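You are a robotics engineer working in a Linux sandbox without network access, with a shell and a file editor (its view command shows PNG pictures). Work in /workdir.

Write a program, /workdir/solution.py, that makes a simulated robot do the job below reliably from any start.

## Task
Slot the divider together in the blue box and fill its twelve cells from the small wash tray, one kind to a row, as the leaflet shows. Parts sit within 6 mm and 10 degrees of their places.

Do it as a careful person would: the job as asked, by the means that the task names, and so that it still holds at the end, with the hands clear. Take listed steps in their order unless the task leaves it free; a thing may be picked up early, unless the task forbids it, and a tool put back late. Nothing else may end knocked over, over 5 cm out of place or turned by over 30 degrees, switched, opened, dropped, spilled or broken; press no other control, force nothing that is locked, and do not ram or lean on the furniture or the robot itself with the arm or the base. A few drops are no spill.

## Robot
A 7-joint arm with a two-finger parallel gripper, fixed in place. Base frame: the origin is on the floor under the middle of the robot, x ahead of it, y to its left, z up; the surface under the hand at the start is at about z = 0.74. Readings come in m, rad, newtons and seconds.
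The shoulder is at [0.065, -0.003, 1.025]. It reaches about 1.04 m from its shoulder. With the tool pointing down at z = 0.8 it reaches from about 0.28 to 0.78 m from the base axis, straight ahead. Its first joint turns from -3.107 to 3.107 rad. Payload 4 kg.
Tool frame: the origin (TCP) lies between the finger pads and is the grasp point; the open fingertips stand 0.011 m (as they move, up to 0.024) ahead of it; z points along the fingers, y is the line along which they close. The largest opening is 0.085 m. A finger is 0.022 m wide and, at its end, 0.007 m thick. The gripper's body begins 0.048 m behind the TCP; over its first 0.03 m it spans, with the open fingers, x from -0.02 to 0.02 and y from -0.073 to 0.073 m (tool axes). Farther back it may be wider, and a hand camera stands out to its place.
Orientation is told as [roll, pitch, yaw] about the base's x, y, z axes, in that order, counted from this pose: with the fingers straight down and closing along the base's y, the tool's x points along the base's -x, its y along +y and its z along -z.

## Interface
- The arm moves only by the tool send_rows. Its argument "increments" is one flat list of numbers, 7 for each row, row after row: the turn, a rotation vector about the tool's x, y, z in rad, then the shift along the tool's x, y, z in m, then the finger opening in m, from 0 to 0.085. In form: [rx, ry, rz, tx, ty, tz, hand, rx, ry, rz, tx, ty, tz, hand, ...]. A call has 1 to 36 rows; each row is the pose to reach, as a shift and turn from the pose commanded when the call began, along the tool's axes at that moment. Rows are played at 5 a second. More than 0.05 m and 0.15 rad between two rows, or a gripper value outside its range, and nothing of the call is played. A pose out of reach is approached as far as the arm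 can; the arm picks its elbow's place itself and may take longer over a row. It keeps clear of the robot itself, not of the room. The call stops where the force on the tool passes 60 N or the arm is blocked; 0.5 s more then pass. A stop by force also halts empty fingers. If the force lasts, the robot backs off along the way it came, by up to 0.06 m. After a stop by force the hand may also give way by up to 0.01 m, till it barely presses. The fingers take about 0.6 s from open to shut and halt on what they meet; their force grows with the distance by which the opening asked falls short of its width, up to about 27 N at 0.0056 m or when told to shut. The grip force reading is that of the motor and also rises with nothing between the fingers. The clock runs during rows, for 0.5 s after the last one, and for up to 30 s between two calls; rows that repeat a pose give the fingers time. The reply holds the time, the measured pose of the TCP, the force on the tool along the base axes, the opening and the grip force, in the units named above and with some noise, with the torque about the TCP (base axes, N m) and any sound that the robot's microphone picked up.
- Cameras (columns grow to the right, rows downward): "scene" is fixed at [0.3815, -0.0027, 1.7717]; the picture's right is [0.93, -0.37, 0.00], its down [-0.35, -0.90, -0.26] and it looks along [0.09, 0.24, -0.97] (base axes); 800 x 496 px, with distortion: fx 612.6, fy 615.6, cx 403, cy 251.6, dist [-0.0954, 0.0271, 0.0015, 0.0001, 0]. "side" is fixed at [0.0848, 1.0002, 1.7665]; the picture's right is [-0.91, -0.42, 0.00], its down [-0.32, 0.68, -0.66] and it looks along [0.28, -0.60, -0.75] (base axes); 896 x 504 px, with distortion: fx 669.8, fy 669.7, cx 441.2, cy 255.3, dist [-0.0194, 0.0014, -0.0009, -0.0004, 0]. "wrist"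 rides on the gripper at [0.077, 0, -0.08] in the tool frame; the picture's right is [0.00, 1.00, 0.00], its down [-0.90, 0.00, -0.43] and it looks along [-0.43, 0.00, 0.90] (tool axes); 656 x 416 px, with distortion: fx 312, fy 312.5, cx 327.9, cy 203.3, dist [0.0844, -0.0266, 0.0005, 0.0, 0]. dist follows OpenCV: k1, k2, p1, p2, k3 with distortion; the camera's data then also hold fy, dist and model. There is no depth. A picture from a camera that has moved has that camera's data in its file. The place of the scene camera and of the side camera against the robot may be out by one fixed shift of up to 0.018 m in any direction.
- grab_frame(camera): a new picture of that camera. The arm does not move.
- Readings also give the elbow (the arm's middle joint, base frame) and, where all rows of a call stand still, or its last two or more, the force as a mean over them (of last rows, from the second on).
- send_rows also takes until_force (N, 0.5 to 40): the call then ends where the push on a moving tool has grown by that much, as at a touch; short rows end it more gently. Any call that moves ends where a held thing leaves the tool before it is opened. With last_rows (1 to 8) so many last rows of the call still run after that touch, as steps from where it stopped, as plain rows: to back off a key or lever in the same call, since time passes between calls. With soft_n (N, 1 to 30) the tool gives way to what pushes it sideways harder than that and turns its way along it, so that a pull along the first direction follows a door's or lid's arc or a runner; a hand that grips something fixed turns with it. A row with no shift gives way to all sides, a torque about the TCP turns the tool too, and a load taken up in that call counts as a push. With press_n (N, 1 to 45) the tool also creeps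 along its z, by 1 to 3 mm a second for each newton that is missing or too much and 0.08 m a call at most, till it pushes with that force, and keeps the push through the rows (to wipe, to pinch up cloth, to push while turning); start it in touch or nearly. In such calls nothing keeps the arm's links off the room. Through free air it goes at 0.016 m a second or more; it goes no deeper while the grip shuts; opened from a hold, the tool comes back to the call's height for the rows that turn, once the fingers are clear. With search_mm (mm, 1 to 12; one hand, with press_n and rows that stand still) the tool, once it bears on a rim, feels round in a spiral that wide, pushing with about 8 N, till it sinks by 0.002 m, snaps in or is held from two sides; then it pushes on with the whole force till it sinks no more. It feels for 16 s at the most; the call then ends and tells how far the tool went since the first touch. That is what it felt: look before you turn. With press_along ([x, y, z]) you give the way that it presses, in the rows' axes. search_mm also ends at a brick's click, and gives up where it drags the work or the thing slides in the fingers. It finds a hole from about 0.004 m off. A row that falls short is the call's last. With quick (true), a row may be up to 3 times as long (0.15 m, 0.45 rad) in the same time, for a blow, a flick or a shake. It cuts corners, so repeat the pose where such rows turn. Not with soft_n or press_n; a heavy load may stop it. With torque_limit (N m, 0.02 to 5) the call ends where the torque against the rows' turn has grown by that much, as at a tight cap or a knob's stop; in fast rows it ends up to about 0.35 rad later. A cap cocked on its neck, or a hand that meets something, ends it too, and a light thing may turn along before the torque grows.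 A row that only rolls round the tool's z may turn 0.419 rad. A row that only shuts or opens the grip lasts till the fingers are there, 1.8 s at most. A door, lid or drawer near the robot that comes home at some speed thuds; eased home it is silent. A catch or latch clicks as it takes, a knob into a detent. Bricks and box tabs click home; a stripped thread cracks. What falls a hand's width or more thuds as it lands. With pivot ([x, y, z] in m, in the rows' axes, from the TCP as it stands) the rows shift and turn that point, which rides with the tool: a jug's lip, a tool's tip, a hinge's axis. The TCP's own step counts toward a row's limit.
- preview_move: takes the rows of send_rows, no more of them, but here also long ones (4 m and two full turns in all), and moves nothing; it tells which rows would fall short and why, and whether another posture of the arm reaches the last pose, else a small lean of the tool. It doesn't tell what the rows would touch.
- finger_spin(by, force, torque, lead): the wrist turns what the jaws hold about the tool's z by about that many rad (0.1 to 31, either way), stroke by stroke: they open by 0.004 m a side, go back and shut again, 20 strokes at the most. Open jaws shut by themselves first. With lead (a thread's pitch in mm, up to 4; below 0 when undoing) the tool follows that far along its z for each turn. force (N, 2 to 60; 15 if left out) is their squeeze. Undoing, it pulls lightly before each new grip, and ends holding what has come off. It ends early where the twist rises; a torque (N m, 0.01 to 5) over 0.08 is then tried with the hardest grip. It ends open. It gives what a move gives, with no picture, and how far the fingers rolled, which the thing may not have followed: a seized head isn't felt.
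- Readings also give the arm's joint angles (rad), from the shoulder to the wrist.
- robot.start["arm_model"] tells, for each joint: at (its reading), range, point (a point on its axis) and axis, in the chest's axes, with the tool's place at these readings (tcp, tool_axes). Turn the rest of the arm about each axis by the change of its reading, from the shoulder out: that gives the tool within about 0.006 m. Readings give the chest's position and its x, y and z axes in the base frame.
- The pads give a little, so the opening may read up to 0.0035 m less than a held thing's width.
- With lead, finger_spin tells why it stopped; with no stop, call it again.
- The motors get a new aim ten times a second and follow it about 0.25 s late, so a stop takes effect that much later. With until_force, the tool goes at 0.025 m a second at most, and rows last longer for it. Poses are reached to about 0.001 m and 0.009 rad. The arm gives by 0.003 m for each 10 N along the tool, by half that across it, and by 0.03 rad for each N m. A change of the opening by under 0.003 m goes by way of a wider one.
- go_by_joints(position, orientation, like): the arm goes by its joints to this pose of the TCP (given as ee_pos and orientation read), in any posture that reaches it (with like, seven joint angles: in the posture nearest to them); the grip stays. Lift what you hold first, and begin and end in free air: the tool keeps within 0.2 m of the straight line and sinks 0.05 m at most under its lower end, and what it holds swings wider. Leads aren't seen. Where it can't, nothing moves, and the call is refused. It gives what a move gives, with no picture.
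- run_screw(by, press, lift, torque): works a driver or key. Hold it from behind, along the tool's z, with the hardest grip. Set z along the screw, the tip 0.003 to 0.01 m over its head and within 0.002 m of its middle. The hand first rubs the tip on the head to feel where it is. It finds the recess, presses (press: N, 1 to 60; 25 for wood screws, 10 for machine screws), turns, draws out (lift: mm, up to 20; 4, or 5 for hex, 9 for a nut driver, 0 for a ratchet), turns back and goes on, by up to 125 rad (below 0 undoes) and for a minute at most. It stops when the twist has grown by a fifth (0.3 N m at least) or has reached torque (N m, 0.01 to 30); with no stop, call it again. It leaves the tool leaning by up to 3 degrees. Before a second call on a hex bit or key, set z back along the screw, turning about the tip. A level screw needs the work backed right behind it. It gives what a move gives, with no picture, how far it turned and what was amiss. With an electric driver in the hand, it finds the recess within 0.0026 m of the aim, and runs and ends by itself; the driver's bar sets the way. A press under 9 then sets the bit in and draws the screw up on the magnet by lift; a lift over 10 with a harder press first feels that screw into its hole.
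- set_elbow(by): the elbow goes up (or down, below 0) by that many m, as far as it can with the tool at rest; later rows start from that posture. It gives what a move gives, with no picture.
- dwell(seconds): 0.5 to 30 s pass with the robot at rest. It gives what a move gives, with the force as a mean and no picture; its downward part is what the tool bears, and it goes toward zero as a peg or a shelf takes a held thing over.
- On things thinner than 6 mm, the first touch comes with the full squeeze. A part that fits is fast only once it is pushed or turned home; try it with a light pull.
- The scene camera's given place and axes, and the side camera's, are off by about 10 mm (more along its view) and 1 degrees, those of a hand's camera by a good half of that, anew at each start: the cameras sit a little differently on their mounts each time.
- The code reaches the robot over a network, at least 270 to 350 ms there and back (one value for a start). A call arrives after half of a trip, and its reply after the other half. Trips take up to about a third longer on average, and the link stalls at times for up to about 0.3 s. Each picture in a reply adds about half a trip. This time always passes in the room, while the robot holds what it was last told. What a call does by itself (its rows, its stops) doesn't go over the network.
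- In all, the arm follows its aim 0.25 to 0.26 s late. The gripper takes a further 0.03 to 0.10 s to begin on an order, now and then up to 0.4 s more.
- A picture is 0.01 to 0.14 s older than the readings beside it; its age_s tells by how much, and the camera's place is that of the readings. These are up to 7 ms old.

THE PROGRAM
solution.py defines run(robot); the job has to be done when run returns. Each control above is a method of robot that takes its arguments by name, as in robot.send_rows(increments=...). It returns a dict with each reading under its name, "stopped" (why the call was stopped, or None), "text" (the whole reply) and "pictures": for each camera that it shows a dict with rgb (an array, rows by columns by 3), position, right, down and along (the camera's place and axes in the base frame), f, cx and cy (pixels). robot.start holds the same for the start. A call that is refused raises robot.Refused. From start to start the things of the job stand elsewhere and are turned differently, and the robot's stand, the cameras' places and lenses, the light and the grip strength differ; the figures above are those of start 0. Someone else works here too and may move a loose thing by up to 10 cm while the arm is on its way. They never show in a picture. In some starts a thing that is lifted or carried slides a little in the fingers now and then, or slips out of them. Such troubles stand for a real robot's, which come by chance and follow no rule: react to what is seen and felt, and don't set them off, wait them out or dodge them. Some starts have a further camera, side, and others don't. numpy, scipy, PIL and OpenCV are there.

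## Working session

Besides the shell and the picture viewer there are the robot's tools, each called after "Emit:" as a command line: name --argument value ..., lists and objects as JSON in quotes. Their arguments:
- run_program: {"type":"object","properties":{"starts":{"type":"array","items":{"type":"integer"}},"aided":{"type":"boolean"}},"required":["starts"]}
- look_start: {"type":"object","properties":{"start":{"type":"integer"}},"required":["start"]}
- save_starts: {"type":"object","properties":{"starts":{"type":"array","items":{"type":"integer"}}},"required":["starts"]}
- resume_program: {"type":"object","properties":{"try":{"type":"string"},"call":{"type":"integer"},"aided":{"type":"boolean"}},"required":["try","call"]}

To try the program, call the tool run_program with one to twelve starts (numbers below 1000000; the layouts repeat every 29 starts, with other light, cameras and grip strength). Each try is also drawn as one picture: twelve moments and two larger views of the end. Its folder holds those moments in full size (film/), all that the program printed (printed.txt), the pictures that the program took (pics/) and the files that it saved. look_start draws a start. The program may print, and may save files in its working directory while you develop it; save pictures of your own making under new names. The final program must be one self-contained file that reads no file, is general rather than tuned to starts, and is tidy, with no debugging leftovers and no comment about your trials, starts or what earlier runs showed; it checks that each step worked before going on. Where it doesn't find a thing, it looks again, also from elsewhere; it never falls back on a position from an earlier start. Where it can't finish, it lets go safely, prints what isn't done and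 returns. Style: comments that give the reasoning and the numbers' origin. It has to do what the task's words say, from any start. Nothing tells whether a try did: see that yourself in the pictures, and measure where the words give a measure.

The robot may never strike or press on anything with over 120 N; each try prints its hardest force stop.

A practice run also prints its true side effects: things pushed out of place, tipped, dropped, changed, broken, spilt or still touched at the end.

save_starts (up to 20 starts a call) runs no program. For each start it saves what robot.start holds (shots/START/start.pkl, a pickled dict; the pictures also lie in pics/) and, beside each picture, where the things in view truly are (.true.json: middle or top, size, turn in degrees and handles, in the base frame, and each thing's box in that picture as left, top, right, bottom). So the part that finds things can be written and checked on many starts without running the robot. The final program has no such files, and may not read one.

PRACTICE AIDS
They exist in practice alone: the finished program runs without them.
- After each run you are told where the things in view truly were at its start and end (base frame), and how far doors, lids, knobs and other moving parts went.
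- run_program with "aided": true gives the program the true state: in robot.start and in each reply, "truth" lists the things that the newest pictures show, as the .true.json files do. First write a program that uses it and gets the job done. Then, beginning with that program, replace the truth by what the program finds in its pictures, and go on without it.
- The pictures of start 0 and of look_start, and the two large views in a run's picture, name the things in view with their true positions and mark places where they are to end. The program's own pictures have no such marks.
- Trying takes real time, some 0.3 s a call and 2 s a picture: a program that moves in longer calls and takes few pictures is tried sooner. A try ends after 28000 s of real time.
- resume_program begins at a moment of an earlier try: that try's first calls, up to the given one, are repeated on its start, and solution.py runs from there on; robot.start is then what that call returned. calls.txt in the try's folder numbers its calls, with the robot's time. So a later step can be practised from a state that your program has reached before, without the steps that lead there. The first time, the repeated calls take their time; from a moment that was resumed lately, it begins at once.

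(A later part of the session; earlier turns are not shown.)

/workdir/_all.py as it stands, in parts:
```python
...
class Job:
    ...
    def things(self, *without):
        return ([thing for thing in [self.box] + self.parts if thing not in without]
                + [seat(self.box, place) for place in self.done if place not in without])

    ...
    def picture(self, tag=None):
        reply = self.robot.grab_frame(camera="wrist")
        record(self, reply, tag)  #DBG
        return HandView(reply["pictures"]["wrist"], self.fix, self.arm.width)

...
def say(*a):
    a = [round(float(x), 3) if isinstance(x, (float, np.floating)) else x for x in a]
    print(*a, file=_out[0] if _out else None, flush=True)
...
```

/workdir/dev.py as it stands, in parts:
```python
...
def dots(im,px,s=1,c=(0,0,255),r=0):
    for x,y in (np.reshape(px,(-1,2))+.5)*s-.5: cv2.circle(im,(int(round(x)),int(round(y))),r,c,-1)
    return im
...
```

Emit:
run_program --starts '[9,13,16,18,20,27]' --aided true

```text
start 9: the program ran to its end; ended at 1211 s after 595 calls; force stops 0; side effects: none; picture: runs/026_start9/film.png
truly, at the start (base frame, m): blue divider box middle [0.509, 0.128, 0.763], turned 179.0 degrees; long divider strip middle [0.519, 0.343, 0.771], turned -102.0 degrees; long divider strip middle [0.482, 0.35, 0.771], turned -102.0 degrees; short divider strip middle [0.445, 0.358, 0.771], turned -102.0 degrees; short divider strip middle [0.408, 0.366, 0.771], turned -102.0 degrees; short divider strip middle [0.37, 0.374, 0.771], turned -102.0 degrees; brass hose tail middle [0.448, -0.281, 0.77], turned -55.0 degrees; brass hose tail middle [0.468, -0.017, 0.77], turned -157.0 degrees; brass hose tail middle [0.677, -0.241, 0.77], turned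 131.0 degrees; brass hose tail middle [0.364, 0.146, 0.77], turned 174.0 degrees; red capped nipple middle [0.407, 0.004, 0.769], turned 95.0 degrees; red capped nipple middle [0.581, -0.244, 0.769], turned 0.0 degrees; red capped nipple middle [0.382, 0.226, 0.769], turned -85.0 degrees; red capped nipple middle [0.56, -0.184, 0.775], turned 102.0 degrees; green collared coupling middle [0.336, 0.006, 0.768], turned 112.0 degrees; green collared coupling middle [0.349, -0.277, 0.768], turned 13.0 degrees
truly, at the end (base frame, m): blue divider box middle [0.508, 0.127, 0.763], turned 179.0 degrees; long divider strip middle [0.509, 0.148, 0.765], turned 179.0 degrees; long divider strip middle [0.508, 0.106, 0.765], turned 179.0 degrees; short divider strip middle [0.55, 0.126, 0.765], turned -91.0 degrees; short divider strip middle [0.509, 0.127, 0.765], turned -91.0 degrees; short divider strip middle [0.467, 0.127, 0.765], turned -91.0 degrees; brass hose tail middle [0.446, 0.17, 0.776], turned 178.0 degrees; brass hose tail middle [0.531, 0.169, 0.776], turned -61.0 degrees; brass hose tail middle [0.573, 0.168, 0.776], turned 179.0 degrees; brass hose tail middle [0.487, 0.169, 0.776], turned -121.0 degrees; red capped nipple middle [0.529, 0.126, 0.775], turned 118.0 degrees; red capped nipple middle [0.445, 0.127, 0.775], turned -2.0 degrees; red capped nipple middle [0.485, 0.127, 0.775], turned -121.0 degrees; red capped nipple middle [0.571, 0.126, 0.775], turned 113.0 degrees; green collared coupling middle [0.445, 0.085, 0.774], turned 177.0 degrees; green collared coupling middle [0.528, 0.084, 0.774], turned -1.0 degrees
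the box was moved; looking again
a part does not sit as it should; looking again
the fingers missed a green coupling; looking again
a part does not sit as it should; looking again

start 13: the program ran to its end; ended at 1106 s after 546 calls; force stops 0; side effects: none; picture: runs/026_start13/film.png
truly, at the start (base frame, m): blue divider box middle [0.594, 0.431, 0.763], turned -46.0 degrees; long divider strip middle [0.408, 0.582, 0.771], turned -58.0 degrees; long divider strip middle [0.375, 0.562, 0.771], turned -58.0 degrees; short divider strip middle [0.343, 0.542, 0.771], turned -58.0 degrees; short divider strip middle [0.311, 0.522, 0.771], turned -58.0 degrees; short divider strip middle [0.279, 0.502, 0.771], turned -58.0 degrees; brass hose tail middle [0.542, 0.323, 0.77], turned 132.0 degrees; brass hose tail middle [0.507, 0.361, 0.77], turned -38.0 degrees; brass hose tail middle [0.694, 0.153, 0.776], turned 169.0 degrees; brass hose tail middle [0.426, 0.364, 0.77], turned -82.0 degrees; red capped nipple middle [0.798, 0.121, 0.769], turned -34.0 degrees; red capped nipple middle [0.906, 0.343, 0.769], turned 1.0 degrees; red capped nipple middle [0.529, 0.252, 0.769], turned -10.0 degrees; red capped nipple middle [0.735, 0.068, 0.769], turned 79.0 degrees; green collared coupling middle [0.482, 0.291, 0.768], turned -12.0 degrees; green collared coupling middle [0.637, 0.098, 0.768], turned -91.0 degrees
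truly, at the end (base frame, m): blue divider box middle [0.591, 0.429, 0.763], turned -45.0 degrees; long divider strip middle [0.606, 0.443, 0.765], turned 135.0 degrees; long divider strip middle [0.577, 0.415, 0.765], turned 134.0 degrees; short divider strip middle [0.621, 0.399, 0.765], turned -135.0 degrees; short divider strip middle [0.591, 0.429, 0.765], turned -135.0 degrees; short divider strip middle [0.562, 0.459, 0.765], turned -135.0 degrees; brass hose tail middle [0.666, 0.415, 0.776], turned 134.0 degrees; brass hose tail middle [0.604, 0.472, 0.776], turned -45.0 degrees; brass hose tail middle [0.577, 0.503, 0.776], turned -106.0 degrees; brass hose tail middle [0.636, 0.444, 0.776], turned -106.0 degrees; red capped nipple middle [0.605, 0.414, 0.775], turned 75.0 degrees; red capped nipple middle [0.634, 0.386, 0.775], turned 74.0 degrees; red capped nipple middle [0.576, 0.443, 0.775], turned 14.0 degrees; red capped nipple middle [0.546, 0.477, 0.775], turned -106.0 degrees; green collared coupling middle [0.546, 0.415, 0.774], turned 14.0 degrees; green collared coupling middle [0.518, 0.446, 0.774], turned -47.0 degrees
a short strip is not where it was; looking again
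a red nipple slipped from the fingers; looking again

start 16: the program ran to its end; ended at 826 s after 434 calls; force stops 0; side effects: none; picture: runs/026_start16/film.png
truly, at the start (base frame, m): blue divider box middle [0.488, 0.473, 0.763], turned 138.0 degrees; long divider strip middle [0.368, 0.627, 0.771], turned -63.0 degrees; long divider strip middle [0.335, 0.609, 0.771], turned -63.0 degrees; short divider strip middle [0.301, 0.592, 0.771], turned -63.0 degrees; short divider strip middle [0.267, 0.574, 0.771], turned -63.0 degrees; short divider strip middle [0.233, 0.557, 0.771], turned -63.0 degrees; brass hose tail middle [0.819, 0.234, 0.77], turned 73.0 degrees; brass hose tail middle [0.512, 0.307, 0.77], turned -16.0 degrees; brass hose tail middle [0.7, 0.228, 0.776], turned 141.0 degrees; brass hose tail middle [0.347, 0.431, 0.77], turned 112.0 degrees; red capped nipple middle [0.877, 0.306, 0.769], turned -72.0 degrees; red capped nipple middle [0.75, 0.164, 0.769], turned -151.0 degrees; red capped nipple middle [0.549, 0.347, 0.769], turned 53.0 degrees; red capped nipple middle [0.73, 0.101, 0.769], turned -48.0 degrees; green collared coupling middle [0.525, 0.136, 0.768], turned -26.0 degrees; green collared coupling middle [0.662, 0.062, 0.768], turned -96.0 degrees
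truly, at the end (base frame, m): blue divider box middle [0.484, 0.475, 0.763], turned 138.0 degrees; long divider strip middle [0.47, 0.459, 0.765], turned 138.0 degrees; long divider strip middle [0.499, 0.49, 0.765], turned 138.0 degrees; short divider strip middle [0.515, 0.446, 0.765], turned -132.0 degrees; short divider strip middle [0.453, 0.502, 0.765], turned -132.0 degrees; short divider strip middle [0.484, 0.475, 0.765], turned -132.0 degrees; brass hose tail middle [0.56, 0.464, 0.776], turned 78.0 degrees; brass hose tail middle [0.496, 0.52, 0.776], turned 19.0 degrees; brass hose tail middle [0.466, 0.547, 0.776], turned -163.0 degrees; brass hose tail middle [0.528, 0.493, 0.776], turned 78.0 degrees; red capped nipple middle [0.5, 0.459, 0.775], turned 19.0 degrees; red capped nipple middle [0.531, 0.436, 0.775], turned 17.0 degrees; red capped nipple middle [0.468, 0.487, 0.775], turned 78.0 degrees; red capped nipple middle [0.44, 0.516, 0.775], turned -44.0 degrees; green collared coupling middle [0.472, 0.43, 0.774], turned 18.0 degrees; green collared coupling middle [0.409, 0.484, 0.774], turned -102.0 degrees

start 18: the program ran to its end; ended at 862 s after 428 calls; force stops 0; side effects: none; picture: runs/026_start18/film.png
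truly, at the start (base frame, m): blue divider box middle [0.53, 0.274, 0.763], turned -147.0 degrees; long divider strip middle [0.364, 0.481, 0.771], turned -48.0 degrees; long divider strip middle [0.336, 0.456, 0.771], turned -48.0 degrees; short divider strip middle [0.308, 0.43, 0.771], turned -48.0 degrees; short divider strip middle [0.28, 0.405, 0.771], turned -48.0 degrees; short divider strip middle [0.252, 0.379, 0.771], turned -48.0 degrees; brass hose tail middle [0.754, -0.009, 0.77], turned -162.0 degrees; brass hose tail middle [0.351, 0.265, 0.77], turned 87.0 degrees; brass hose tail middle [0.7, 0.086, 0.776], turned 141.0 degrees; brass hose tail middle [0.342, 0.178, 0.77], turned -165.0 degrees; red capped nipple middle [0.405, 0.144, 0.769], turned -38.0 degrees; red capped nipple middle [0.7, 0.163, 0.775], turned 150.0 degrees; red capped nipple middle [0.77, 0.072, 0.769], turned 13.0 degrees; red capped nipple middle [0.465, 0.102, 0.769], turned 52.0 degrees; green collared coupling middle [0.895, 0.173, 0.768], turned 125.0 degrees; green collared coupling middle [0.8, 0.213, 0.768], turned -101.0 degrees
truly, at the end (base frame, m): blue divider box middle [0.528, 0.273, 0.763], turned -147.0 degrees; long divider strip middle [0.54, 0.255, 0.765], turned -147.0 degrees; long divider strip middle [0.517, 0.291, 0.765], turned -147.0 degrees; short divider strip middle [0.564, 0.296, 0.765], turned 123.0 degrees; short divider strip middle [0.528, 0.273, 0.765], turned 123.0 degrees; short divider strip middle [0.493, 0.25, 0.765], turned 123.0 degrees; brass hose tail middle [0.569, 0.248, 0.776], turned 153.0 degrees; brass hose tail middle [0.533, 0.227, 0.776], turned 93.0 degrees; brass hose tail middle [0.602, 0.272, 0.776], turned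 154.0 degrees; brass hose tail middle [0.497, 0.203, 0.776], turned -148.0 degrees; red capped nipple middle [0.544, 0.284, 0.775], turned -27.0 degrees; red capped nipple middle [0.476, 0.239, 0.775], turned 153.0 degrees; red capped nipple middle [0.581, 0.307, 0.775], turned 33.0 degrees; red capped nipple middle [0.509, 0.262, 0.775], turned 94.0 degrees; green collared coupling middle [0.488, 0.298, 0.774], turned 92.0 degrees; green collared coupling middle [0.559, 0.343, 0.774], turned -87.0 degrees

start 20: the program ran to its end; ended at 1087 s after 535 calls; force stops 0; side effects: none; picture: runs/026_start20/film.png
truly, at the start (base frame, m): blue divider box middle [0.534, 0.386, 0.763], turned -50.0 degrees; long divider strip middle [0.399, 0.562, 0.771], turned -31.0 degrees; long divider strip middle [0.38, 0.53, 0.771], turned -31.0 degrees; short divider strip middle [0.36, 0.497, 0.771], turned -31.0 degrees; short divider strip middle [0.341, 0.464, 0.771], turned -31.0 degrees; short divider strip middle [0.322, 0.432, 0.771], turned -31.0 degrees; brass hose tail middle [0.801, 0.305, 0.77], turned -134.0 degrees; brass hose tail middle [0.33, 0.304, 0.77], turned 66.0 degrees; brass hose tail middle [0.777, 0.097, 0.77], turned 101.0 degrees; brass hose tail middle [0.444, 0.319, 0.77], turned -173.0 degrees; red capped nipple middle [0.497, 0.123, 0.769], turned -58.0 degrees; red capped nipple middle [0.7, 0.233, 0.775], turned 150.0 degrees; red capped nipple middle [0.875, 0.227, 0.769], turned 102.0 degrees; red capped nipple middle [0.543, 0.075, 0.769], turned 108.0 degrees; green collared coupling middle [0.58, 0.041, 0.768], turned -42.0 degrees; green collared coupling middle [0.4, 0.228, 0.768], turned -144.0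 degrees
truly, at the end (base frame, m): blue divider box middle [0.531, 0.387, 0.763], turned -50.0 degrees; long divider strip middle [0.546, 0.401, 0.765], turned 130.0 degrees; long divider strip middle [0.514, 0.374, 0.765], turned -50.0 degrees; short divider strip middle [0.558, 0.355, 0.765], turned 41.0 degrees; short divider strip middle [0.503, 0.419, 0.765], turned 40.0 degrees; short divider strip middle [0.53, 0.387, 0.765], turned 40.0 degrees; brass hose tail middle [0.576, 0.398, 0.776], turned -170.0 degrees; brass hose tail middle [0.521, 0.462, 0.776], turned 130.0 degrees; brass hose tail middle [0.602, 0.369, 0.776], turned -109.0 degrees; brass hose tail middle [0.549, 0.43, 0.776], turned -170.0 degrees; red capped nipple middle [0.543, 0.371, 0.775], turned -49.0 degrees; red capped nipple middle [0.57, 0.34, 0.775], turned 132.0 degrees; red capped nipple middle [0.49, 0.435, 0.775], turned -170.0 degrees; red capped nipple middle [0.516, 0.403, 0.775], turned -171.0 degrees; green collared coupling middle [0.459, 0.407, 0.774], turned -50.0 degrees; green collared coupling middle [0.513, 0.345, 0.774], turned -110.0 degrees
a short strip slipped from the fingers; looking again
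a hose tail slipped from the fingers; looking again

start 27: the program ran to its end; ended at 945 s after 467 calls; force stops 0; side effects: none; picture: runs/026_start27/film.png
truly, at the start (base frame, m): blue divider box middle [0.448, 0.393, 0.763], turned -46.0 degrees; long divider strip middle [0.311, 0.581, 0.771], turned -41.0 degrees; long divider strip middle [0.286, 0.552, 0.771], turned -41.0 degrees; short divider strip middle [0.261, 0.524, 0.771], turned -41.0 degrees; short divider strip middle [0.237, 0.495, 0.771], turned -41.0 degrees; short divider strip middle [0.212, 0.466, 0.771], turned -41.0 degrees; brass hose tail middle [0.591, 0.195, 0.776], turned 161.0 degrees; brass hose tail middle [0.264, 0.335, 0.77], turned 169.0 degrees; brass hose tail middle [0.632, 0.005, 0.77], turned -14.0 degrees; brass hose tail middle [0.399, 0.243, 0.77], turned -48.0 degrees; red capped nipple middle [0.341, 0.311, 0.769], turned -69.0 degrees; red capped nipple middle [0.715, 0.282, 0.769], turned -58.0 degrees; red capped nipple middle [0.519, 0.282, 0.769], turned 9.0 degrees; red capped nipple middle [0.788, 0.167, 0.769], turned -49.0 degrees; green collared coupling middle [0.694, 0.115, 0.768], turned -105.0 degrees; green collared coupling middle [0.789, 0.33, 0.768], turned 105.0 degrees
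truly, at the end (base frame, m): blue divider box middle [0.446, 0.394, 0.763], turned -46.0 degrees; long divider strip middle [0.461, 0.409, 0.765], turned -46.0 degrees; long divider strip middle [0.431, 0.38, 0.765], turned -46.0 degrees; short divider strip middle [0.475, 0.364, 0.765], turned -136.0 degrees; short divider strip middle [0.416, 0.425, 0.765], turned -136.0 degrees; short divider strip middle [0.445, 0.394, 0.765], turned -136.0 degrees; brass hose tail middle [0.433, 0.469, 0.776], turned -166.0 degrees; brass hose tail middle [0.491, 0.408, 0.776], turned -166.0 degrees; brass hose tail middle [0.519, 0.381, 0.776], turned 135.0 degrees; brass hose tail middle [0.462, 0.439, 0.776], turned 15.0 degrees; red capped nipple middle [0.43, 0.41, 0.775], turned -46.0 degrees; red capped nipple middle [0.488, 0.35, 0.775], turned -106.0 degrees; red capped nipple middle [0.46, 0.379, 0.775], turned 14.0 degrees; red capped nipple middle [0.404, 0.439, 0.775], turned -46.0 degrees; green collared coupling middle [0.373, 0.411, 0.774], turned -106.0 degrees; green collared coupling middle [0.458, 0.32, 0.774], turned 13.0 degrees
a short strip slipped from the fingers; looking again
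```

```bash
cd /workdir; python sumup.py 026 | cut -c1-900; grep -v "play\|pic\|  box" runs/026_start9/out.txt | grep -B14 -A4 "does not sit" | cut -c1-170
```

```text
026_start9 !the box was moved | S 0 {l2, s3} [] | H:long[-0.3  0.5  3.7][0.1 0.9 3.7]t0 | !a part does not sit as it should | S 7 {h2} [] | H:green[ 0.1 -0.6  2.9][ 0.1 -0.6  2.9]t0 | !the fingers missed a green coupling | S 16 {g1} [] | !a part does not sit as it should | S 17 {} [] | FINAL 15 worst mm/yaw/tilt [2.04 6.   0.  ]
026_start13 S 0 {l2, s3} [] | H:long[-0.3  0.8  2.6][-0.4  1.1  2.6]t0 | H:long[ 0.  -0.3  5.4][-0.9  1.   5.4]t1 | !a short is not where it was | S 3 {s2} [] | !a red nipple slipped | S 11 {r2, g4} [(red nipple, 95)] | via:red | via:red | FINAL 15 worst mm/yaw/tilt [3.48 2.   0.  ]
026_start16 S 0 {l2, s3} [] | B:short | B:short | FINAL 15 worst mm/yaw/tilt [3.16 2.   0.  ]
026_start18 S 0 {l2, s3} [] | B:long | FINAL 15 worst mm/yaw/tilt [1.71 1.   0.  ]
026_start20 S 0 {l2, s3} [] | B:long | !a short slipped | S 2 {s3} [] | H:short[ 0.  -0.1  2.8][0.7 0.1 2.8]t0 | H:short[-1.4 -0.8  4.2][-0.1 -0.   4.2]t0 | !a hose tail slipped | S 5 {h4} [(hose tail, 102)] | via:hose | via:hose | FINAL 15 worst mm/yaw/tilt [3.67 2.   0.  ]
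026_start27 S 0 {l2, s3} [] | B:short | !a short slipped | S 3 {s2} [] | H:red[0.  0.  5.6][0.  0.  5.6]t0 | FINAL 15 worst mm/yaw/tilt [3.29 1.   0.  ]
   seated? ('hose tail', -0.021, 0.042, 0) [-1.94 -0.77  0.  ] -0.206 0.958 T[-0.8 -0.2  0. ] -0.4 tilt 0
== hose tail [ 0.47 -0.02  0.74] 0
   plan pitch 0 0.036 via None
   above [ 0.35 -0.12  0.  ] -0.62 0.907 0.686 T[0.3 0.4 0. ] -0.1 tilt 0
   hold [0. 0. 0.] 0.656 T[0.4 1.  0.9] -0.2 tilt 1 T[0.4 1.  0.9] -0.2 tilt 1
   seated? ('hose tail', 0.021, 0.042, 0) [0.25 0.65 0.  ] -0.023 0.964 T[-0.2  0.5  0. ] -0.3 tilt 0
== hose tail [ 0.45 -0.28  0.74] 0
   plan pitch -24 0.036 via None
   above [-0.5  -0.12  0.  ] -0.033 0.991 0.848 T[-0.4  0.8  0. ] -0.1 tilt 0
   hold [0. 0. 0.] 0.349 T[-0.3 -0.2  1.7] 9.0 tilt 0 T[-0.3 -0.2  1.7] 9.0 tilt 0
   seated? ('hose tail', -0.063, 0.042, 0) [-0.33  1.65  0.  ] -9.04 0.849 T[0.2 0.3 0. ] 0.7 tilt 0
   seated? ('hose tail', -0.021, 0.042, 0) [-1.72 -0.51  0.  ] 0.467 0.796 T[-0.2 -0.   0. ] 0.3 tilt 0
   seated? ('hose tail', 0.021, 0.042, 0) [0.23 0.72 0.  ] 1.813 0.872 T[-0.3  0.3  0. ] 1.6 tilt 0
   seated? ('hose tail', -0.063, 0.042, 0) [-0.51  1.93  0.  ] -9.026 0.856 T[0.  0.3 0. ] 0.8 tilt 0
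TROUBLE a part does not sit as it should
box [508.51 127.18 740.  ] -1.221 fix [-4.48 -8.78 -0.25 10.72  7.6  -0.43] [0.98 0.92 0.98]
   seated? ('hose tail', -0.021, 0.042, 0) [-1.73 -0.61  0.  ] -0.239 0.847 T[-0.3  0.   0. ] -0.5 tilt 0
   seated? ('hose tail', 0.021, 0.042, 0) [0.33 0.61 0.  ] 0.8 0.869 T[-0.3  0.3  0. ] 0.6 tilt 0
      try best_fit hose tail [0.45 0.17 0.75] 0.563 [0.9  0.19]
--
   hold [0. 0. 0.] 0.479 T? T?
   seated? ('green coupling', 0.063, -0.042, 0) [ 0.   -1.13  0.  ] -1.349 0.948 T?
   seated? ('hose tail', -0.021, 0.042, 0) [-1.63 -0.61  0.  ] 0.3 0.827 T[-0.4  0.2  0. ] 0.1 tilt 0
   seated? ('hose tail', 0.021, 0.042, 0) [0.33 0.6  0.  ] 0.358 0.907 T[-0.4  0.5  0. ] 0.1 tilt 0
   seated? ('green coupling', 0.063, -0.042, 0) [ 0.22 -1.08  0.  ] -1.874 0.821 T?
   seated? ('green coupling', -0.021, -0.042, 0) [1.02 1.23 0.  ] -2.26 0.893 T?
   seated? ('red nipple', -0.063, 0, 0) [ 0.04 -1.47  0.  ] 1.431 0.82 T[0.4 0.2 0. ] 2.2 tilt 0
   seated? ('hose tail', -0.063, 0.042, 0) [ 0.19 -0.39  0.  ] -2.452 0.903 T[0.5 0.3 0. ] -1.7 tilt 0
   seated? ('red nipple', -0.021, 0, 0) [-1.43  0.17  0.  ] 0.506 0.668 T[1. 1. 0.] 0.3 tilt 0
   seated? ('hose tail', 0.063, 0.042, 0) [0.76 0.19 0.  ] 0.233 0.848 T[0.  0.2 0. ] 0.0 tilt 0
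   seated? ('red nipple', 0.021, 0, 0) [-0.53  0.01  0.  ] -0.271 0.701 T[-0.1  0.9  0. ] 0.5 tilt 0
   seated? ('green coupling', -0.063, -0.042, 0) [ 0.16 -1.35  0.  ] -0.786 0.891 T[-0.4  0.3 -0.5] 1.0 tilt 0
   seated? ('red nipple', 0.063, 0, 0) [-0.94  1.05  0.  ] -7.999 0.795 T[-0.5  1.1  0. ] -2.2 tilt 0
   seated? ('green coupling', 0.021, -0.042, 0) [ 0.02 -0.64  0.  ] 0.6 0.927 T[ 0.5  0.3 -0.5] 0.4 tilt 0
TROUBLE a part does not sit as it should
box [508.59 127.18 740.  ] -1.248 fix [-4.48 -8.78 -0.25 10.72  7.6  -0.43] [0.98 0.94 0.98]
   seated? ('hose tail', -0.021, 0.042, 0) [-1.75 -0.64  0.  ] 0.474 0.828 T[-0.3  0.   0. ] 0.2 tilt 0
   seated? ('hose tail', 0.021, 0.042, 0) [0.33 0.66 0.  ] 0.667 0.86 T[-0.2  0.4  0. ] 0.4 tilt 0
   seated? ('green coupling', 0.063, -0.042, 0) [ 0.12 -0.79  0.  ] -1.568 0.789 T?
```

```bash
cd /workdir && mkdir -p old && cp -r src old/src_026 && cat > src/a_geom.py <<'EOF'
"""Slot the divider together in the blue box and fill its twelve cells.

The leaflet's order is kept: two long strips, three short strips, a row of hose tails at the
back, a row of red nipples in the middle and a row of green couplings in front.

* The fixed camera may be out by 2 cm, so it only serves to find the bench. All else is measured
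  with the wrist camera, by fitting the known shapes of the things to edges in its pictures.
* Grips and paths are checked against a model of what was seen: walls, leaflet, box and parts.
* Every part is looked at again just before it is taken, and the box just before it is entered.
  Near things the hand moves under a force guard. A part counts as done once the box's floor
  was felt under it and it was seen in its place.
* Any surprise raises Trouble. The hand then puts back what it holds and surveys the bench anew.

Units are m, rad and N. A pose is a pair (p, R): a place, and a matrix whose columns are the axes.
"""
import collections
import contextlib
import functools
import itertools

import cv2
import numpy as np
from scipy import ndimage
from scipy.optimize import least_squares
from scipy.spatial.transform import Rotation


class Trouble(Exception):
    """What was seen or felt is not what the plan expected."""


# ======================================================================================================================
# Geometry
# ======================================================================================================================

DEG = np.pi / 180
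UP = np.array([0.0, 0.0, 1.0])
FINGERS_DOWN = np.diag([-1.0, 1.0, -1.0])  # the tool's axes at orientation [0, 0, 0]
BENCH_Z = 0.74  # the height of the work surface, as given with the robot


def turn(vector):
    return Rotation.from_rotvec(vector).as_matrix()


def turn_vector(matrix):
    return Rotation.from_matrix(matrix).as_rotvec()


def about_z(angle):
    c, s = np.cos(angle), np.sin(angle)
    return np.array([[c, -s, 0.0], [s, c, 0.0], [0.0, 0.0, 1.0]])


def heading(angle):
    return np.array([np.cos(angle), np.sin(angle), 0.0])


def bearing(vector):
    return np.arctan2(vector[1], vector[0])


def unit(vectors):
    return vectors / np.linalg.norm(vectors, axis=-1, keepdims=True)


def wrap(angle, period=2 * np.pi):
    return (angle + period / 2) % period - period / 2


def ramp(values, low, high):
    """A soft threshold: 0 at low, 1 at high."""
    return np.clip((values - low) / (high - low), 0, 1)


class Solid:
    """An obstacle: a block, or a cylinder about its z, given by its middle, axes and half sizes."""

    def __init__(self, p, R, half, is_round=False):
        self.p, self.R, self.half, self.is_round = np.asarray(p, float), R, np.asarray(half, float), is_round
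        self.size = np.linalg.norm(half)

    def distance(self, points):
        """How far the points are from the surface; below zero inside."""
        q = abs((points - self.p) @ self.R)
        if self.is_round:
            q = np.stack([np.hypot(q[..., 0], q[..., 1]), q[..., 2]], -1) - self.half[1:]
        else:
            q = q - self.half
        return np.linalg.norm(np.maximum(q, 0), axis=-1) + np.minimum(q.max(-1), 0)


def near_to(solids, points, distance):
    """The solids that can be within this distance of any of the points."""
    middle = points.mean(0)
    spread = np.linalg.norm(points - middle, axis=1).max()
    return [s for s in solids if np.linalg.norm(s.p - middle) < s.size + spread + distance
            and s.distance(middle) < spread + distance]


def gap_to(solids, points, radius=0.0):
    """The least gap between the solids and balls about the points; 4 cm stands for plenty."""
    far = radius + 0.04
    return min([s.distance(points).min() for s in near_to(solids, points, far)] + [far]) - radius
EOF
cat > src/b_arm.py <<'EOF'


# ======================================================================================================================
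# A model of the arm and the hand
# ======================================================================================================================

# Where the first two joint axes meet, and the lengths on to elbow, wrist and TCP, as in the robot's arm_model.
SHOULDER = np.array([0.06, 0.0, 1.025])
UPPER_ARM, FOREARM, HAND_LENGTH = 0.4208, 0.3143, 0.3095
# The wrist camera's place and its right, down and along (columns) in the tool frame, from the robot's data.
CAMERA_AT = np.array([0.077, 0.0, -0.08])
CAMERA_AXES = np.array([[0.0, -0.9028, -0.4301], [1.0, 0.0, 0.0], [0.0, -0.4301, 0.9028]])
FINGER_HALF, FINGER_THICK = 0.011, 0.007  # a fingertip is 22 mm wide and 7 mm thick


def tool_axes(yaw, tilt=(0.0, 0.0, 0.0)):
    return about_z(yaw) @ turn(tilt) @ FINGERS_DOWN


def yaw_and_tilt(R):
    """The inverse of tool_axes."""
    axis = np.cross(-UP, R[:, 2])
    size = np.linalg.norm(axis)
    tilt = axis * np.arctan2(size, -R[2, 2]) / max(size, 1e-12)
    yaw = bearing((turn(-tilt) @ R @ FINGERS_DOWN)[:, 0])
    return yaw, about_z(-yaw) @ tilt


def posture(p, R):
    """The joint angles for a pose with the elbow up (third joint at 0), and the span from shoulder to wrist."""
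    wrist = p - HAND_LENGTH * R[:, 2] - SHOULDER
    span = np.linalg.norm(wrist)
    d = np.clip(span, 0.12, UPPER_ARM + FOREARM - 1e-4)
    q1 = bearing(wrist)
    q4 = np.pi - np.arccos((UPPER_ARM**2 + FOREARM**2 - d * d) / (2 * UPPER_ARM * FOREARM))
    q2 = np.arccos(wrist[2] / span) - np.arccos((UPPER_ARM**2 + d * d - FOREARM**2) / (2 * UPPER_ARM * d))
    c, s = np.cos(q2 + q4), np.sin(q2 + q4)
    hand = (about_z(q1) @ np.array([[c, 0, s], [0, 1, 0], [-s, 0, c]])).T @ R
    q5 = -bearing(hand[:, 2])
    q6 = np.arccos(np.clip(hand[2, 2], -1, 1))
    q7 = wrap(np.pi - np.arctan2(hand[2, 1], -hand[2, 0]))
    return np.array([q1, q2, 0.0, q4, q5, q6, q7]), span


def pose_of(q):
    """The inverse of posture."""
    upper, fore = (about_z(q[0]) @ turn([0, bend, 0]) for bend in (q[1], q[1] + q[3]))
    R = fore @ about_z(-q[4]) @ turn([0, q[5], 0]) @ about_z(np.pi - q[6])
    return SHOULDER + UPPER_ARM * upper[:, 2] + FOREARM * fore[:, 2] + HAND_LENGTH * R[:, 2], R


def elbow_place(p, R):
    q, _ = posture(p, R)
    return SHOULDER + UPPER_ARM * (np.sin(q[1]) * heading(q[0]) + np.cos(q[1]) * UP)


def reachable(p, R, slack=0.0):
    """Is the pose clear of a straight arm (span 0.735), a straight wrist and the ends of the joints' ranges?"""
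    q, span = posture(p, R)
    return (span < 0.727 + 0.02 * slack and q[3] < 2.42 + 0.3 * slack and abs(q[4]) < 2.0 + slack
            and 0.3 - slack / 2 < q[5] < 1.9 + slack / 2 and abs(q[6]) < 2.4 + slack)


def within_reach(p, R):
    """At the very end of the reach, lean the tool outward by up to 3 degrees: that draws the wrist in."""
    q, span = posture(p, R)
    lean = np.clip((span - 0.726) / HAND_LENGTH * 1.1, 0, 3 * DEG)
    return p, turn(lean * heading(q[0] - np.pi / 2)) @ R


def raised(pose, height):
    return within_reach(pose[0] + height * UP, pose[1])


def backed_off(pose, distance):
    """Go up as steeply as can be done in the plane of the pads, so that open fingers do not brush the part."""
    p, R = pose
    return within_reach(p + distance * unit(UP - R[2, 1] * R[:, 1]), R)


def eye_pose(target, distance, direction, yaw):
    """The pose in which the wrist camera looks at the target in this direction."""
    R = tool_axes(yaw)
    along = R @ CAMERA_AXES[:, 2]
    axis = np.cross(along, direction)
    size = np.linalg.norm(axis)
    R = turn(axis * np.arctan2(size, along @ direction) / max(size, 1e-9)) @ R
    return target - distance * direction - R @ CAMERA_AT, R


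def between(start, end, step=0.04, swing=0.13):
    """Poses along a straight line, in steps under a row's limits of 0.05 m and 0.15 rad.

    The hand turns the way round that keeps the last joint in its range, which need not be the shorter way.
    """
    (p0, R0), (p1, R1) = start, end
    (yaw0, tilt0), (yaw1, tilt1) = yaw_and_tilt(R0), yaw_and_tilt(R1)
    easy0, easy1 = (bearing(p - SHOULDER) - np.pi for p in (p0, p1))  # the yaws with the last joint at 0
    by = wrap(yaw1 - easy1) + easy1 - wrap(yaw0 - easy0) - easy0
    if abs(wrap(by)) < 0.05:
        by = wrap(by)
    n = int(max(np.linalg.norm(p1 - p0) / step, (abs(by) + np.linalg.norm(tilt1 - tilt0)) / swing)) + 1
    return [(p0 + (p1 - p0) * t, tool_axes(yaw0 + by * t, tilt0 + (tilt1 - tilt0) * t))
            for t in np.arange(1, n + 1) / n]


def swing_between(start, end):
    """Poses along an even change of all joints; each joint's lever to the TCP (m) sets the number of steps."""
    q0, q1 = posture(*start)[0], posture(*end)[0]
    n = int(abs(q1 - q0) @ [0.9, 0.9, 0, 0.6, 0.3, 0.3, 0.3] / 0.04) + 1
    return [pose_of(q) for q in np.linspace(q0, q1, n + 1)[1:-1]] + [end]


def tip_ahead(opening):
    """How far the tips stand ahead of the TCP: swinging on 57 mm links, 11 mm when open and 24 mm when shut."""
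    return 0.024 - 0.94 * (0.057 - np.sqrt(0.057**2 - (opening / 2 - 0.005) ** 2))


@functools.lru_cache(None)
def finger_points(opening):
    """Points on both fingers in the tool frame. They thicken from the tips towards their links."""
    back = np.r_[0:0.04:0.005, 0.04:0.071:0.01]
    thick = np.interp(back, [0, 0.02, 0.037, 0.05, 0.07], [FINGER_THICK, 0.009, 0.016, 0.03, 0.045])
    wide = np.where(back < 0.045, FINGER_HALF, 0.02)
    z = tip_ahead(opening) - back
    return np.vstack([np.c_[wide * x, side * np.minimum(opening / 2 + thick * y, 0.073), z]
                      for side in (-1, 1) for x in np.linspace(-1, 1, 6) for y in (0, 0.5, 1)])


def shell(low, high, step=0.012):
    """Points on the faces of a block."""
    axes = [np.linspace(a, b, int(np.ceil((b - a) / step)) + 1) for a, b in zip(low, high)]
    grid = np.array(list(itertools.product(*axes)))
    return grid[(np.isclose(grid, low) | np.isclose(grid, high)).any(1)]


# The hand behind the fingers, in the tool frame: from the robot's data, and farther back from its pictures.
HAND_BODY = np.vstack([
    shell([-0.02, -0.07, -0.10], [0.02, 0.07, -0.048]),  # palm and links
    shell([-0.04, -0.04, -0.15], [0.04, 0.04, -0.078], 0.02),  # housing
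    shell([-0.07, -0.027, -0.128], [-0.04, 0.027, -0.075], 0.018),  # what stands out opposite the camera
    shell([0.058, -0.022, -0.12], [0.105, 0.022, -0.07], 0.016),  # camera
    shell([0.04, -0.047, -0.19], [0.092, 0.047, -0.138], 0.026)])  # what stands out above the camera


def body_gap(solids, p, R):
    """The gap to the hand's body and to the arm, whose links are taken as tubes of 6 cm radius."""
    wrist, elbow = p - HAND_LENGTH * R[:, 2], elbow_place(p, R)
    links = np.linspace([p - 0.17 * R[:, 2], wrist, elbow], [wrist, elbow, SHOULDER], 7).reshape(-1, 3)
    return min(gap_to(solids, HAND_BODY @ R.T + p), gap_to(solids, links, 0.06))


def finger_gap(solids, p, R, opening):
    return gap_to(solids, finger_points(opening) @ R.T + p)
EOF
cat > src/c_move.py <<'EOF'


# ======================================================================================================================
# Moving the arm
# ======================================================================================================================

class Arm:
    """Moves the robot through poses in the base frame and keeps its newest readings.

    Rows count from the pose last commanded, so that pose is kept as `aim`, beside the measured one (p, R).
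    """

    def __init__(self, robot):
        self.robot = robot
        self.note(robot.start)
        self.aim = (self.p, self.R)
        self.opening = float(np.clip(self.width, 0, 0.085))

    def note(self, reply):
        self.reply = reply
        self.p = np.array(reply["ee_pos"], float)
        self.R = Rotation.from_euler("xyz", reply["orientation"]).as_matrix() @ FINGERS_DOWN
        self.width = reply["gripper_width"]
        self.joints = np.array(reply["joint angles"], float)

    def play(self, poses, opening=None, **options):
        """Send the poses as rows, 36 to a call. False if the arm was stopped or fell short."""
        openings = np.broadcast_to(self.opening if opening is None else opening, len(poses))
        self.opening = openings[-1]
        for first in range(0, len(poses), 36):
            chunk = poses[first:first + 36]
            p0, R0 = self.aim
            rows = [[*turn_vector(R0.T @ R), *((p - p0) @ R0), hand] for (p, R), hand in zip(chunk, openings[first:])]
            self.note(self.robot.send_rows(increments=np.ravel(rows).tolist(), **options))
            self.aim = chunk[-1]
            say('   play', len(chunk), options or '', 't', self.reply['time_s'], 'err', (self.p - self.aim[0]) * 1e3, turn_vector(self.R @ self.aim[1].T) * 1e3, 'z', self.p[2], 'F', np.array(self.reply['ft_force']), 'w', self.width, (self.reply['stopped'] or '')[:50])  #DBG
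            if self.reply["stopped"] or np.linalg.norm(self.p - self.aim[0]) > 0.008:
                self.aim = (self.p, self.R)
                return False
        return True

    def move(self, poses, opening=None):
        """Go through free air. The last pose is repeated, as the arm follows its aim 0.25 s late."""
        if not self.play(poses + poses[-1:], opening):
            raise Trouble(self.reply["stopped"] or "the arm fell short of a pose")

    def way_up(self, height):
        return between(self.aim, raised(self.aim, height), 0.02)

    def rise(self, height):
        self.move(self.way_up(height))

    def creep(self, pose, force=4.0, step=0.005):
        """Go slowly and stop at a touch; 4 N is well above the sensor's noise. True if nothing was met."""
        return self.play(between(self.aim, pose, step), until_force=force)

    def settle(self, pose):
        """Creep to the pose, then make up for the millimetre or so by which the arm misses its aim."""
        if not self.creep(pose):
            return False
        for _ in range(2):
            if np.linalg.norm(self.p - pose[0]) > 0.0008:
                self.aim = (self.p, self.aim[1])
                self.creep(pose)
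        return True

    def rest(self, opening=None, sink=0.0):
        """Stand still for four rows, which gives the fingers their 0.6 s. Returns the force and the moment."""
        self.play([raised(self.aim, -sink)] * 4, opening)
        return np.array(self.reply.get("mean force", self.reply["ft_force"])), np.array(self.reply["moment"])

    def tidy_elbow(self):
        """The arm picks its elbow's place itself, while the plans count on an elbow that is up."""
        for _ in range(2):
            if np.linalg.norm(self.reply["elbow"] - elbow_place(self.p, self.R)) > 0.07:
                with contextlib.suppress(self.robot.Refused):
                    self.note(self.robot.set_elbow(by=0.15))

    def is_tangled(self):
        """Has the arm left the modelled postures, by a flipped wrist or an upper arm rolled past a quarter turn?"""
        return self.joints[5] < 0 or abs(self.joints[2]) > 1.6

    def by_joints(self, p, R):
        angles = Rotation.from_matrix(R @ FINGERS_DOWN).as_euler("xyz")
        self.note(self.robot.go_by_joints(position=p.tolist(), orientation=angles.tolist(),
                                          like=posture(p, R)[0].tolist()))
        self.aim = (p, R)
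EOF
cat > src/d_edges.py <<'EOF'


# ======================================================================================================================
# The things of the job
# ======================================================================================================================

def prism(radius, low, high, sides=24):
    angles = (np.arange(sides) + 0.5) * 2 * np.pi / sides
    return np.array([[radius * np.cos(a), radius * np.sin(a), z] for z in (low, high) for a in angles])


def block(half_x, half_y, low, high):
    return np.array(list(itertools.product((-half_x, half_x), (-half_y, half_y), (low, high))))


# Sizes as measured on the things. Each thing's origin is the middle of its foot, with z up and x along its length.
BOX_HALF, BOX_HEIGHT, BOX_FLOOR = np.array([0.0855, 0.0645]), 0.046, 0.006
STRIP_HALF = {"long strip": 0.0815, "short strip": 0.0605}
STRIP_HEIGHT, STRIP_THICK = 0.038, 0.003
RACK_FLOOR, TRAY_FLOOR = 0.012, 0.006  # how high over the bench the strips' rack and the wash tray hold a part
BOARD_HALF, BOARD_HEIGHT, BOARD_LEAN = 0.21, 0.297, 28 * DEG  # the leaflet is an A3 board that leans back
# A fitting is a stack of (radius, from, to, colour): a thread, a hexagon of 30 mm across flats, and its own top.
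HEX_RADIUS = 0.0173
THREAD, HEXAGON = (0.012, 0.001, 0.014, "brass"), (HEX_RADIUS, 0.014, 0.024, "brass")
PROFILES = {"hose tail": [THREAD, HEXAGON, (0.008, 0.024, 0.060, "brass")],
            "red nipple": [THREAD, HEXAGON, (0.0095, 0.024, 0.04, "brass"), (0.0115, 0.04, 0.058, "red")],
            "green coupling": [THREAD, HEXAGON, (0.0105, 0.024, 0.049, "brass"), (0.0107, 0.052, 0.055, "green")]}
GRIP_WIDTH = {"long strip": STRIP_THICK, "short strip": STRIP_THICK,
              "hose tail": 0.016, "red nipple": 0.023, "green coupling": 0.022}

# What the camera sees of each kind: convex pieces, as (corners, colour). A strip's corners are cut by 2 mm, and
# the box's rim is rounded, which puts its outline 1.2 mm under its top.
SHAPES = {kind: [(prism(r, low, high, 6 if r == HEX_RADIUS else 24), colour) for r, low, high, colour in profile]
          for kind, profile in PROFILES.items()}
SHAPES.update({kind: [(np.vstack([block(half, STRIP_THICK / 2, 0.002, STRIP_HEIGHT - 0.002),
                                  block(half - 0.002, STRIP_THICK / 2, 0, STRIP_HEIGHT)]), "brass")]
               for kind, half in STRIP_HALF.items()})
SHAPES["box"] = [(block(*BOX_HALF, 0.002, BOX_HEIGHT - 0.0012), "blue")]
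BORES = {"hose tail": [(prism(0.005, 0.0599, 0.06), "dark")]}  # from above, the bore is its clearest mark
# Flat things are known by a run of edges: the bench by its right and front edge, the leaflet by its sides and foot.
BORDERS = {"bench": ([(0, 0.5, 0), (0, 0, 0), (-1.2, 0, 0)], "green"),
           "board": ([(BOARD_HALF, 0, 0.2), (BOARD_HALF, 0, 0), (-BOARD_HALF, 0, 0), (-BOARD_HALF, 0, 0.2)], "white")}

# The leaflet's steps as (kind, x, y, turn in degrees) in the box, whose cells have a pitch of 42 mm. Its view from
# above shows every hexagon with two flats towards the box's ends.
PLACES = ([("long strip", 0, y, 0) for y in (0.021, -0.021)]
          + [("short strip", x, 0, 90) for x in (0, -0.042, 0.042)]
          + [(kind, x, y, 0) for kind, y in zip(PROFILES, (0.042, 0, -0.042)) for x in (-0.063, -0.021, 0.021, 0.063)])
MIDDLE = 0.022  # about the height of the centre of mass of any part


class Thing:
    """A thing of a known kind at a pose."""

    def __init__(self, kind, p, R):
        self.kind, self.p, self.R = kind, np.array(p, float), R

    @property
    def is_strip(self):
        return self.kind in STRIP_HALF

    @property
    def middle(self):
        return self.at(MIDDLE * UP)

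    @property
    def yaw(self):
        return bearing(self.R[:, 0])

    @property
    def lean(self):
        return np.arccos(np.clip(self.R[2, 2], -1, 1))

    @property
    def bottom(self):
        return self.corners()[:, 2].min()

    def at(self, local):
        return np.asarray(local) @ self.R.T + self.p

    def local(self, points):
        return (points - self.p) @ self.R

    def moved(self, x):
        """A copy that is shifted by x[:3] and turned about its middle by x[3:]."""
        middle, R = self.middle, turn(x[3:6])
        return Thing(self.kind, middle + x[:3] + R @ (self.p - middle), R @ self.R)

    def seen_from(self, p, R):
        """A copy whose pose is counted from (p, R)."""
        return Thing(self.kind, (self.p - p) @ R, R.T @ self.R)

    def carried(self, p, R):
        """The inverse of seen_from."""
        return Thing(self.kind, p + R @ self.p, R @ self.R)

    def corners(self):
        return self.at(np.vstack([corners for corners, _ in SHAPES[self.kind]]))

    def points(self):
        """Points on the surface, close enough together to check for collisions."""
        corners = self.corners()
        return np.linspace(corners[:4], corners[4:8], 25).reshape(-1, 3) if self.is_strip else corners

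    def solids(self):
        if self.kind in PROFILES:
            return [Solid(self.at([0, 0, (low + high) / 2]), self.R, [r, r, (high - low) / 2], True)
                    for r, low, high, _ in PROFILES[self.kind]]
        if self.is_strip:
            half = [STRIP_HALF[self.kind], STRIP_THICK / 2, STRIP_HEIGHT / 2]
            return [Solid(self.at([0, 0, half[2]]), self.R, half)]
        if self.kind == "board":  # made 6 cm thick towards the back, so that no path slips through it
            return [Solid(self.at([0, 0.03, 0.1]), self.R, [BOARD_HALF, 0.03, BOARD_HEIGHT - 0.1])]
        (x, y), z, wall = BOX_HALF, BOX_HEIGHT / 2, 0.0015
        return ([Solid(self.at([side * (x - wall), 0, z]), self.R, [wall, y, z]) for side in (-1, 1)]
                + [Solid(self.at([0, side * (y - wall), z]), self.R, [x, wall, z]) for side in (-1, 1)])


def seat(box, place):
    """The part that belongs at this place, as it is to stand."""
    kind, x, y, angle = place
    return Thing(kind, box.at([x, y, BOX_FLOOR]), box.R @ about_z(angle * DEG))


def symmetry(kind):
    """The turn after which a part looks the same again."""
    return np.pi if kind in STRIP_HALF else np.pi / 3


def turned_copies(thing, step=None):
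    angles = np.arange(0, 359 * DEG, step or symmetry(thing.kind))
    return [Thing(thing.kind, thing.p, about_z(angle) @ thing.R) for angle in angles]


def sits_at(part, goal):
    """The task's 6 mm and 10 degrees, less a margin for the error of measuring."""
    return (part.kind == goal.kind and np.linalg.norm(part.middle - goal.middle) < 0.0055 and part.lean < 8 * DEG
            and abs(wrap(part.yaw - goal.yaw, symmetry(part.kind))) < 7.5 * DEG)


def laid_flat(strip, foot, towards):
    """The strip with the same face up as now, lying level from its foot in this direction."""
    face = np.sign(strip.R[2, 1]) * UP
    return Thing(strip.kind, foot + STRIP_THICK / 2 * UP, np.c_[np.cross(face, towards), face, towards])


def at_rest(part):
    """Take out the small errors of a fit: nearly upright is upright, nearly flat is flat, none is in the bench."""
    if part.lean < 3 * DEG:
        part = Thing(part.kind, part.middle - MIDDLE * UP, about_z(part.yaw))
    if part.is_strip and part.corners()[:, 2].max() < BENCH_Z + 0.007:
        return laid_flat(part, [*part.p[:2], BENCH_Z], unit(part.R[:, 2] * [1, 1, 0]))
    return Thing(part.kind, part.p + max(BENCH_Z - part.bottom, 0) * UP, part.R)


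# ======================================================================================================================
# Pictures
# ======================================================================================================================

# Weights of R, G and B that make each colour stand out; all but "dark" are nearly blind to greys.
TINTS = {"blue": (-0.5, -0.5, 1.0), "brass": (0.8, 0.2, -1.0), "red": (1.0, -1.0, 0.0),
         "green": (-1.0, 1.0, 0.0), "white": (1.0, -0.5, 0.0), "dark": (-0.4, -0.4, 0.0)}


def sample(image, pixels):
    """The image's values at an array of (column, row); zero outside it."""
    flat = np.asarray(pixels, np.float32).reshape(len(pixels), -1, 2)
    values = cv2.remap(image, flat, None, cv2.INTER_LINEAR, borderMode=cv2.BORDER_CONSTANT)
    return values.reshape(np.shape(pixels)[:-1] + image.shape[2:])


def fill_hull(image, pixels, value):
    hull = cv2.convexHull(np.round(np.reshape(pixels, (-1, 2)) * 16).astype(np.int32))
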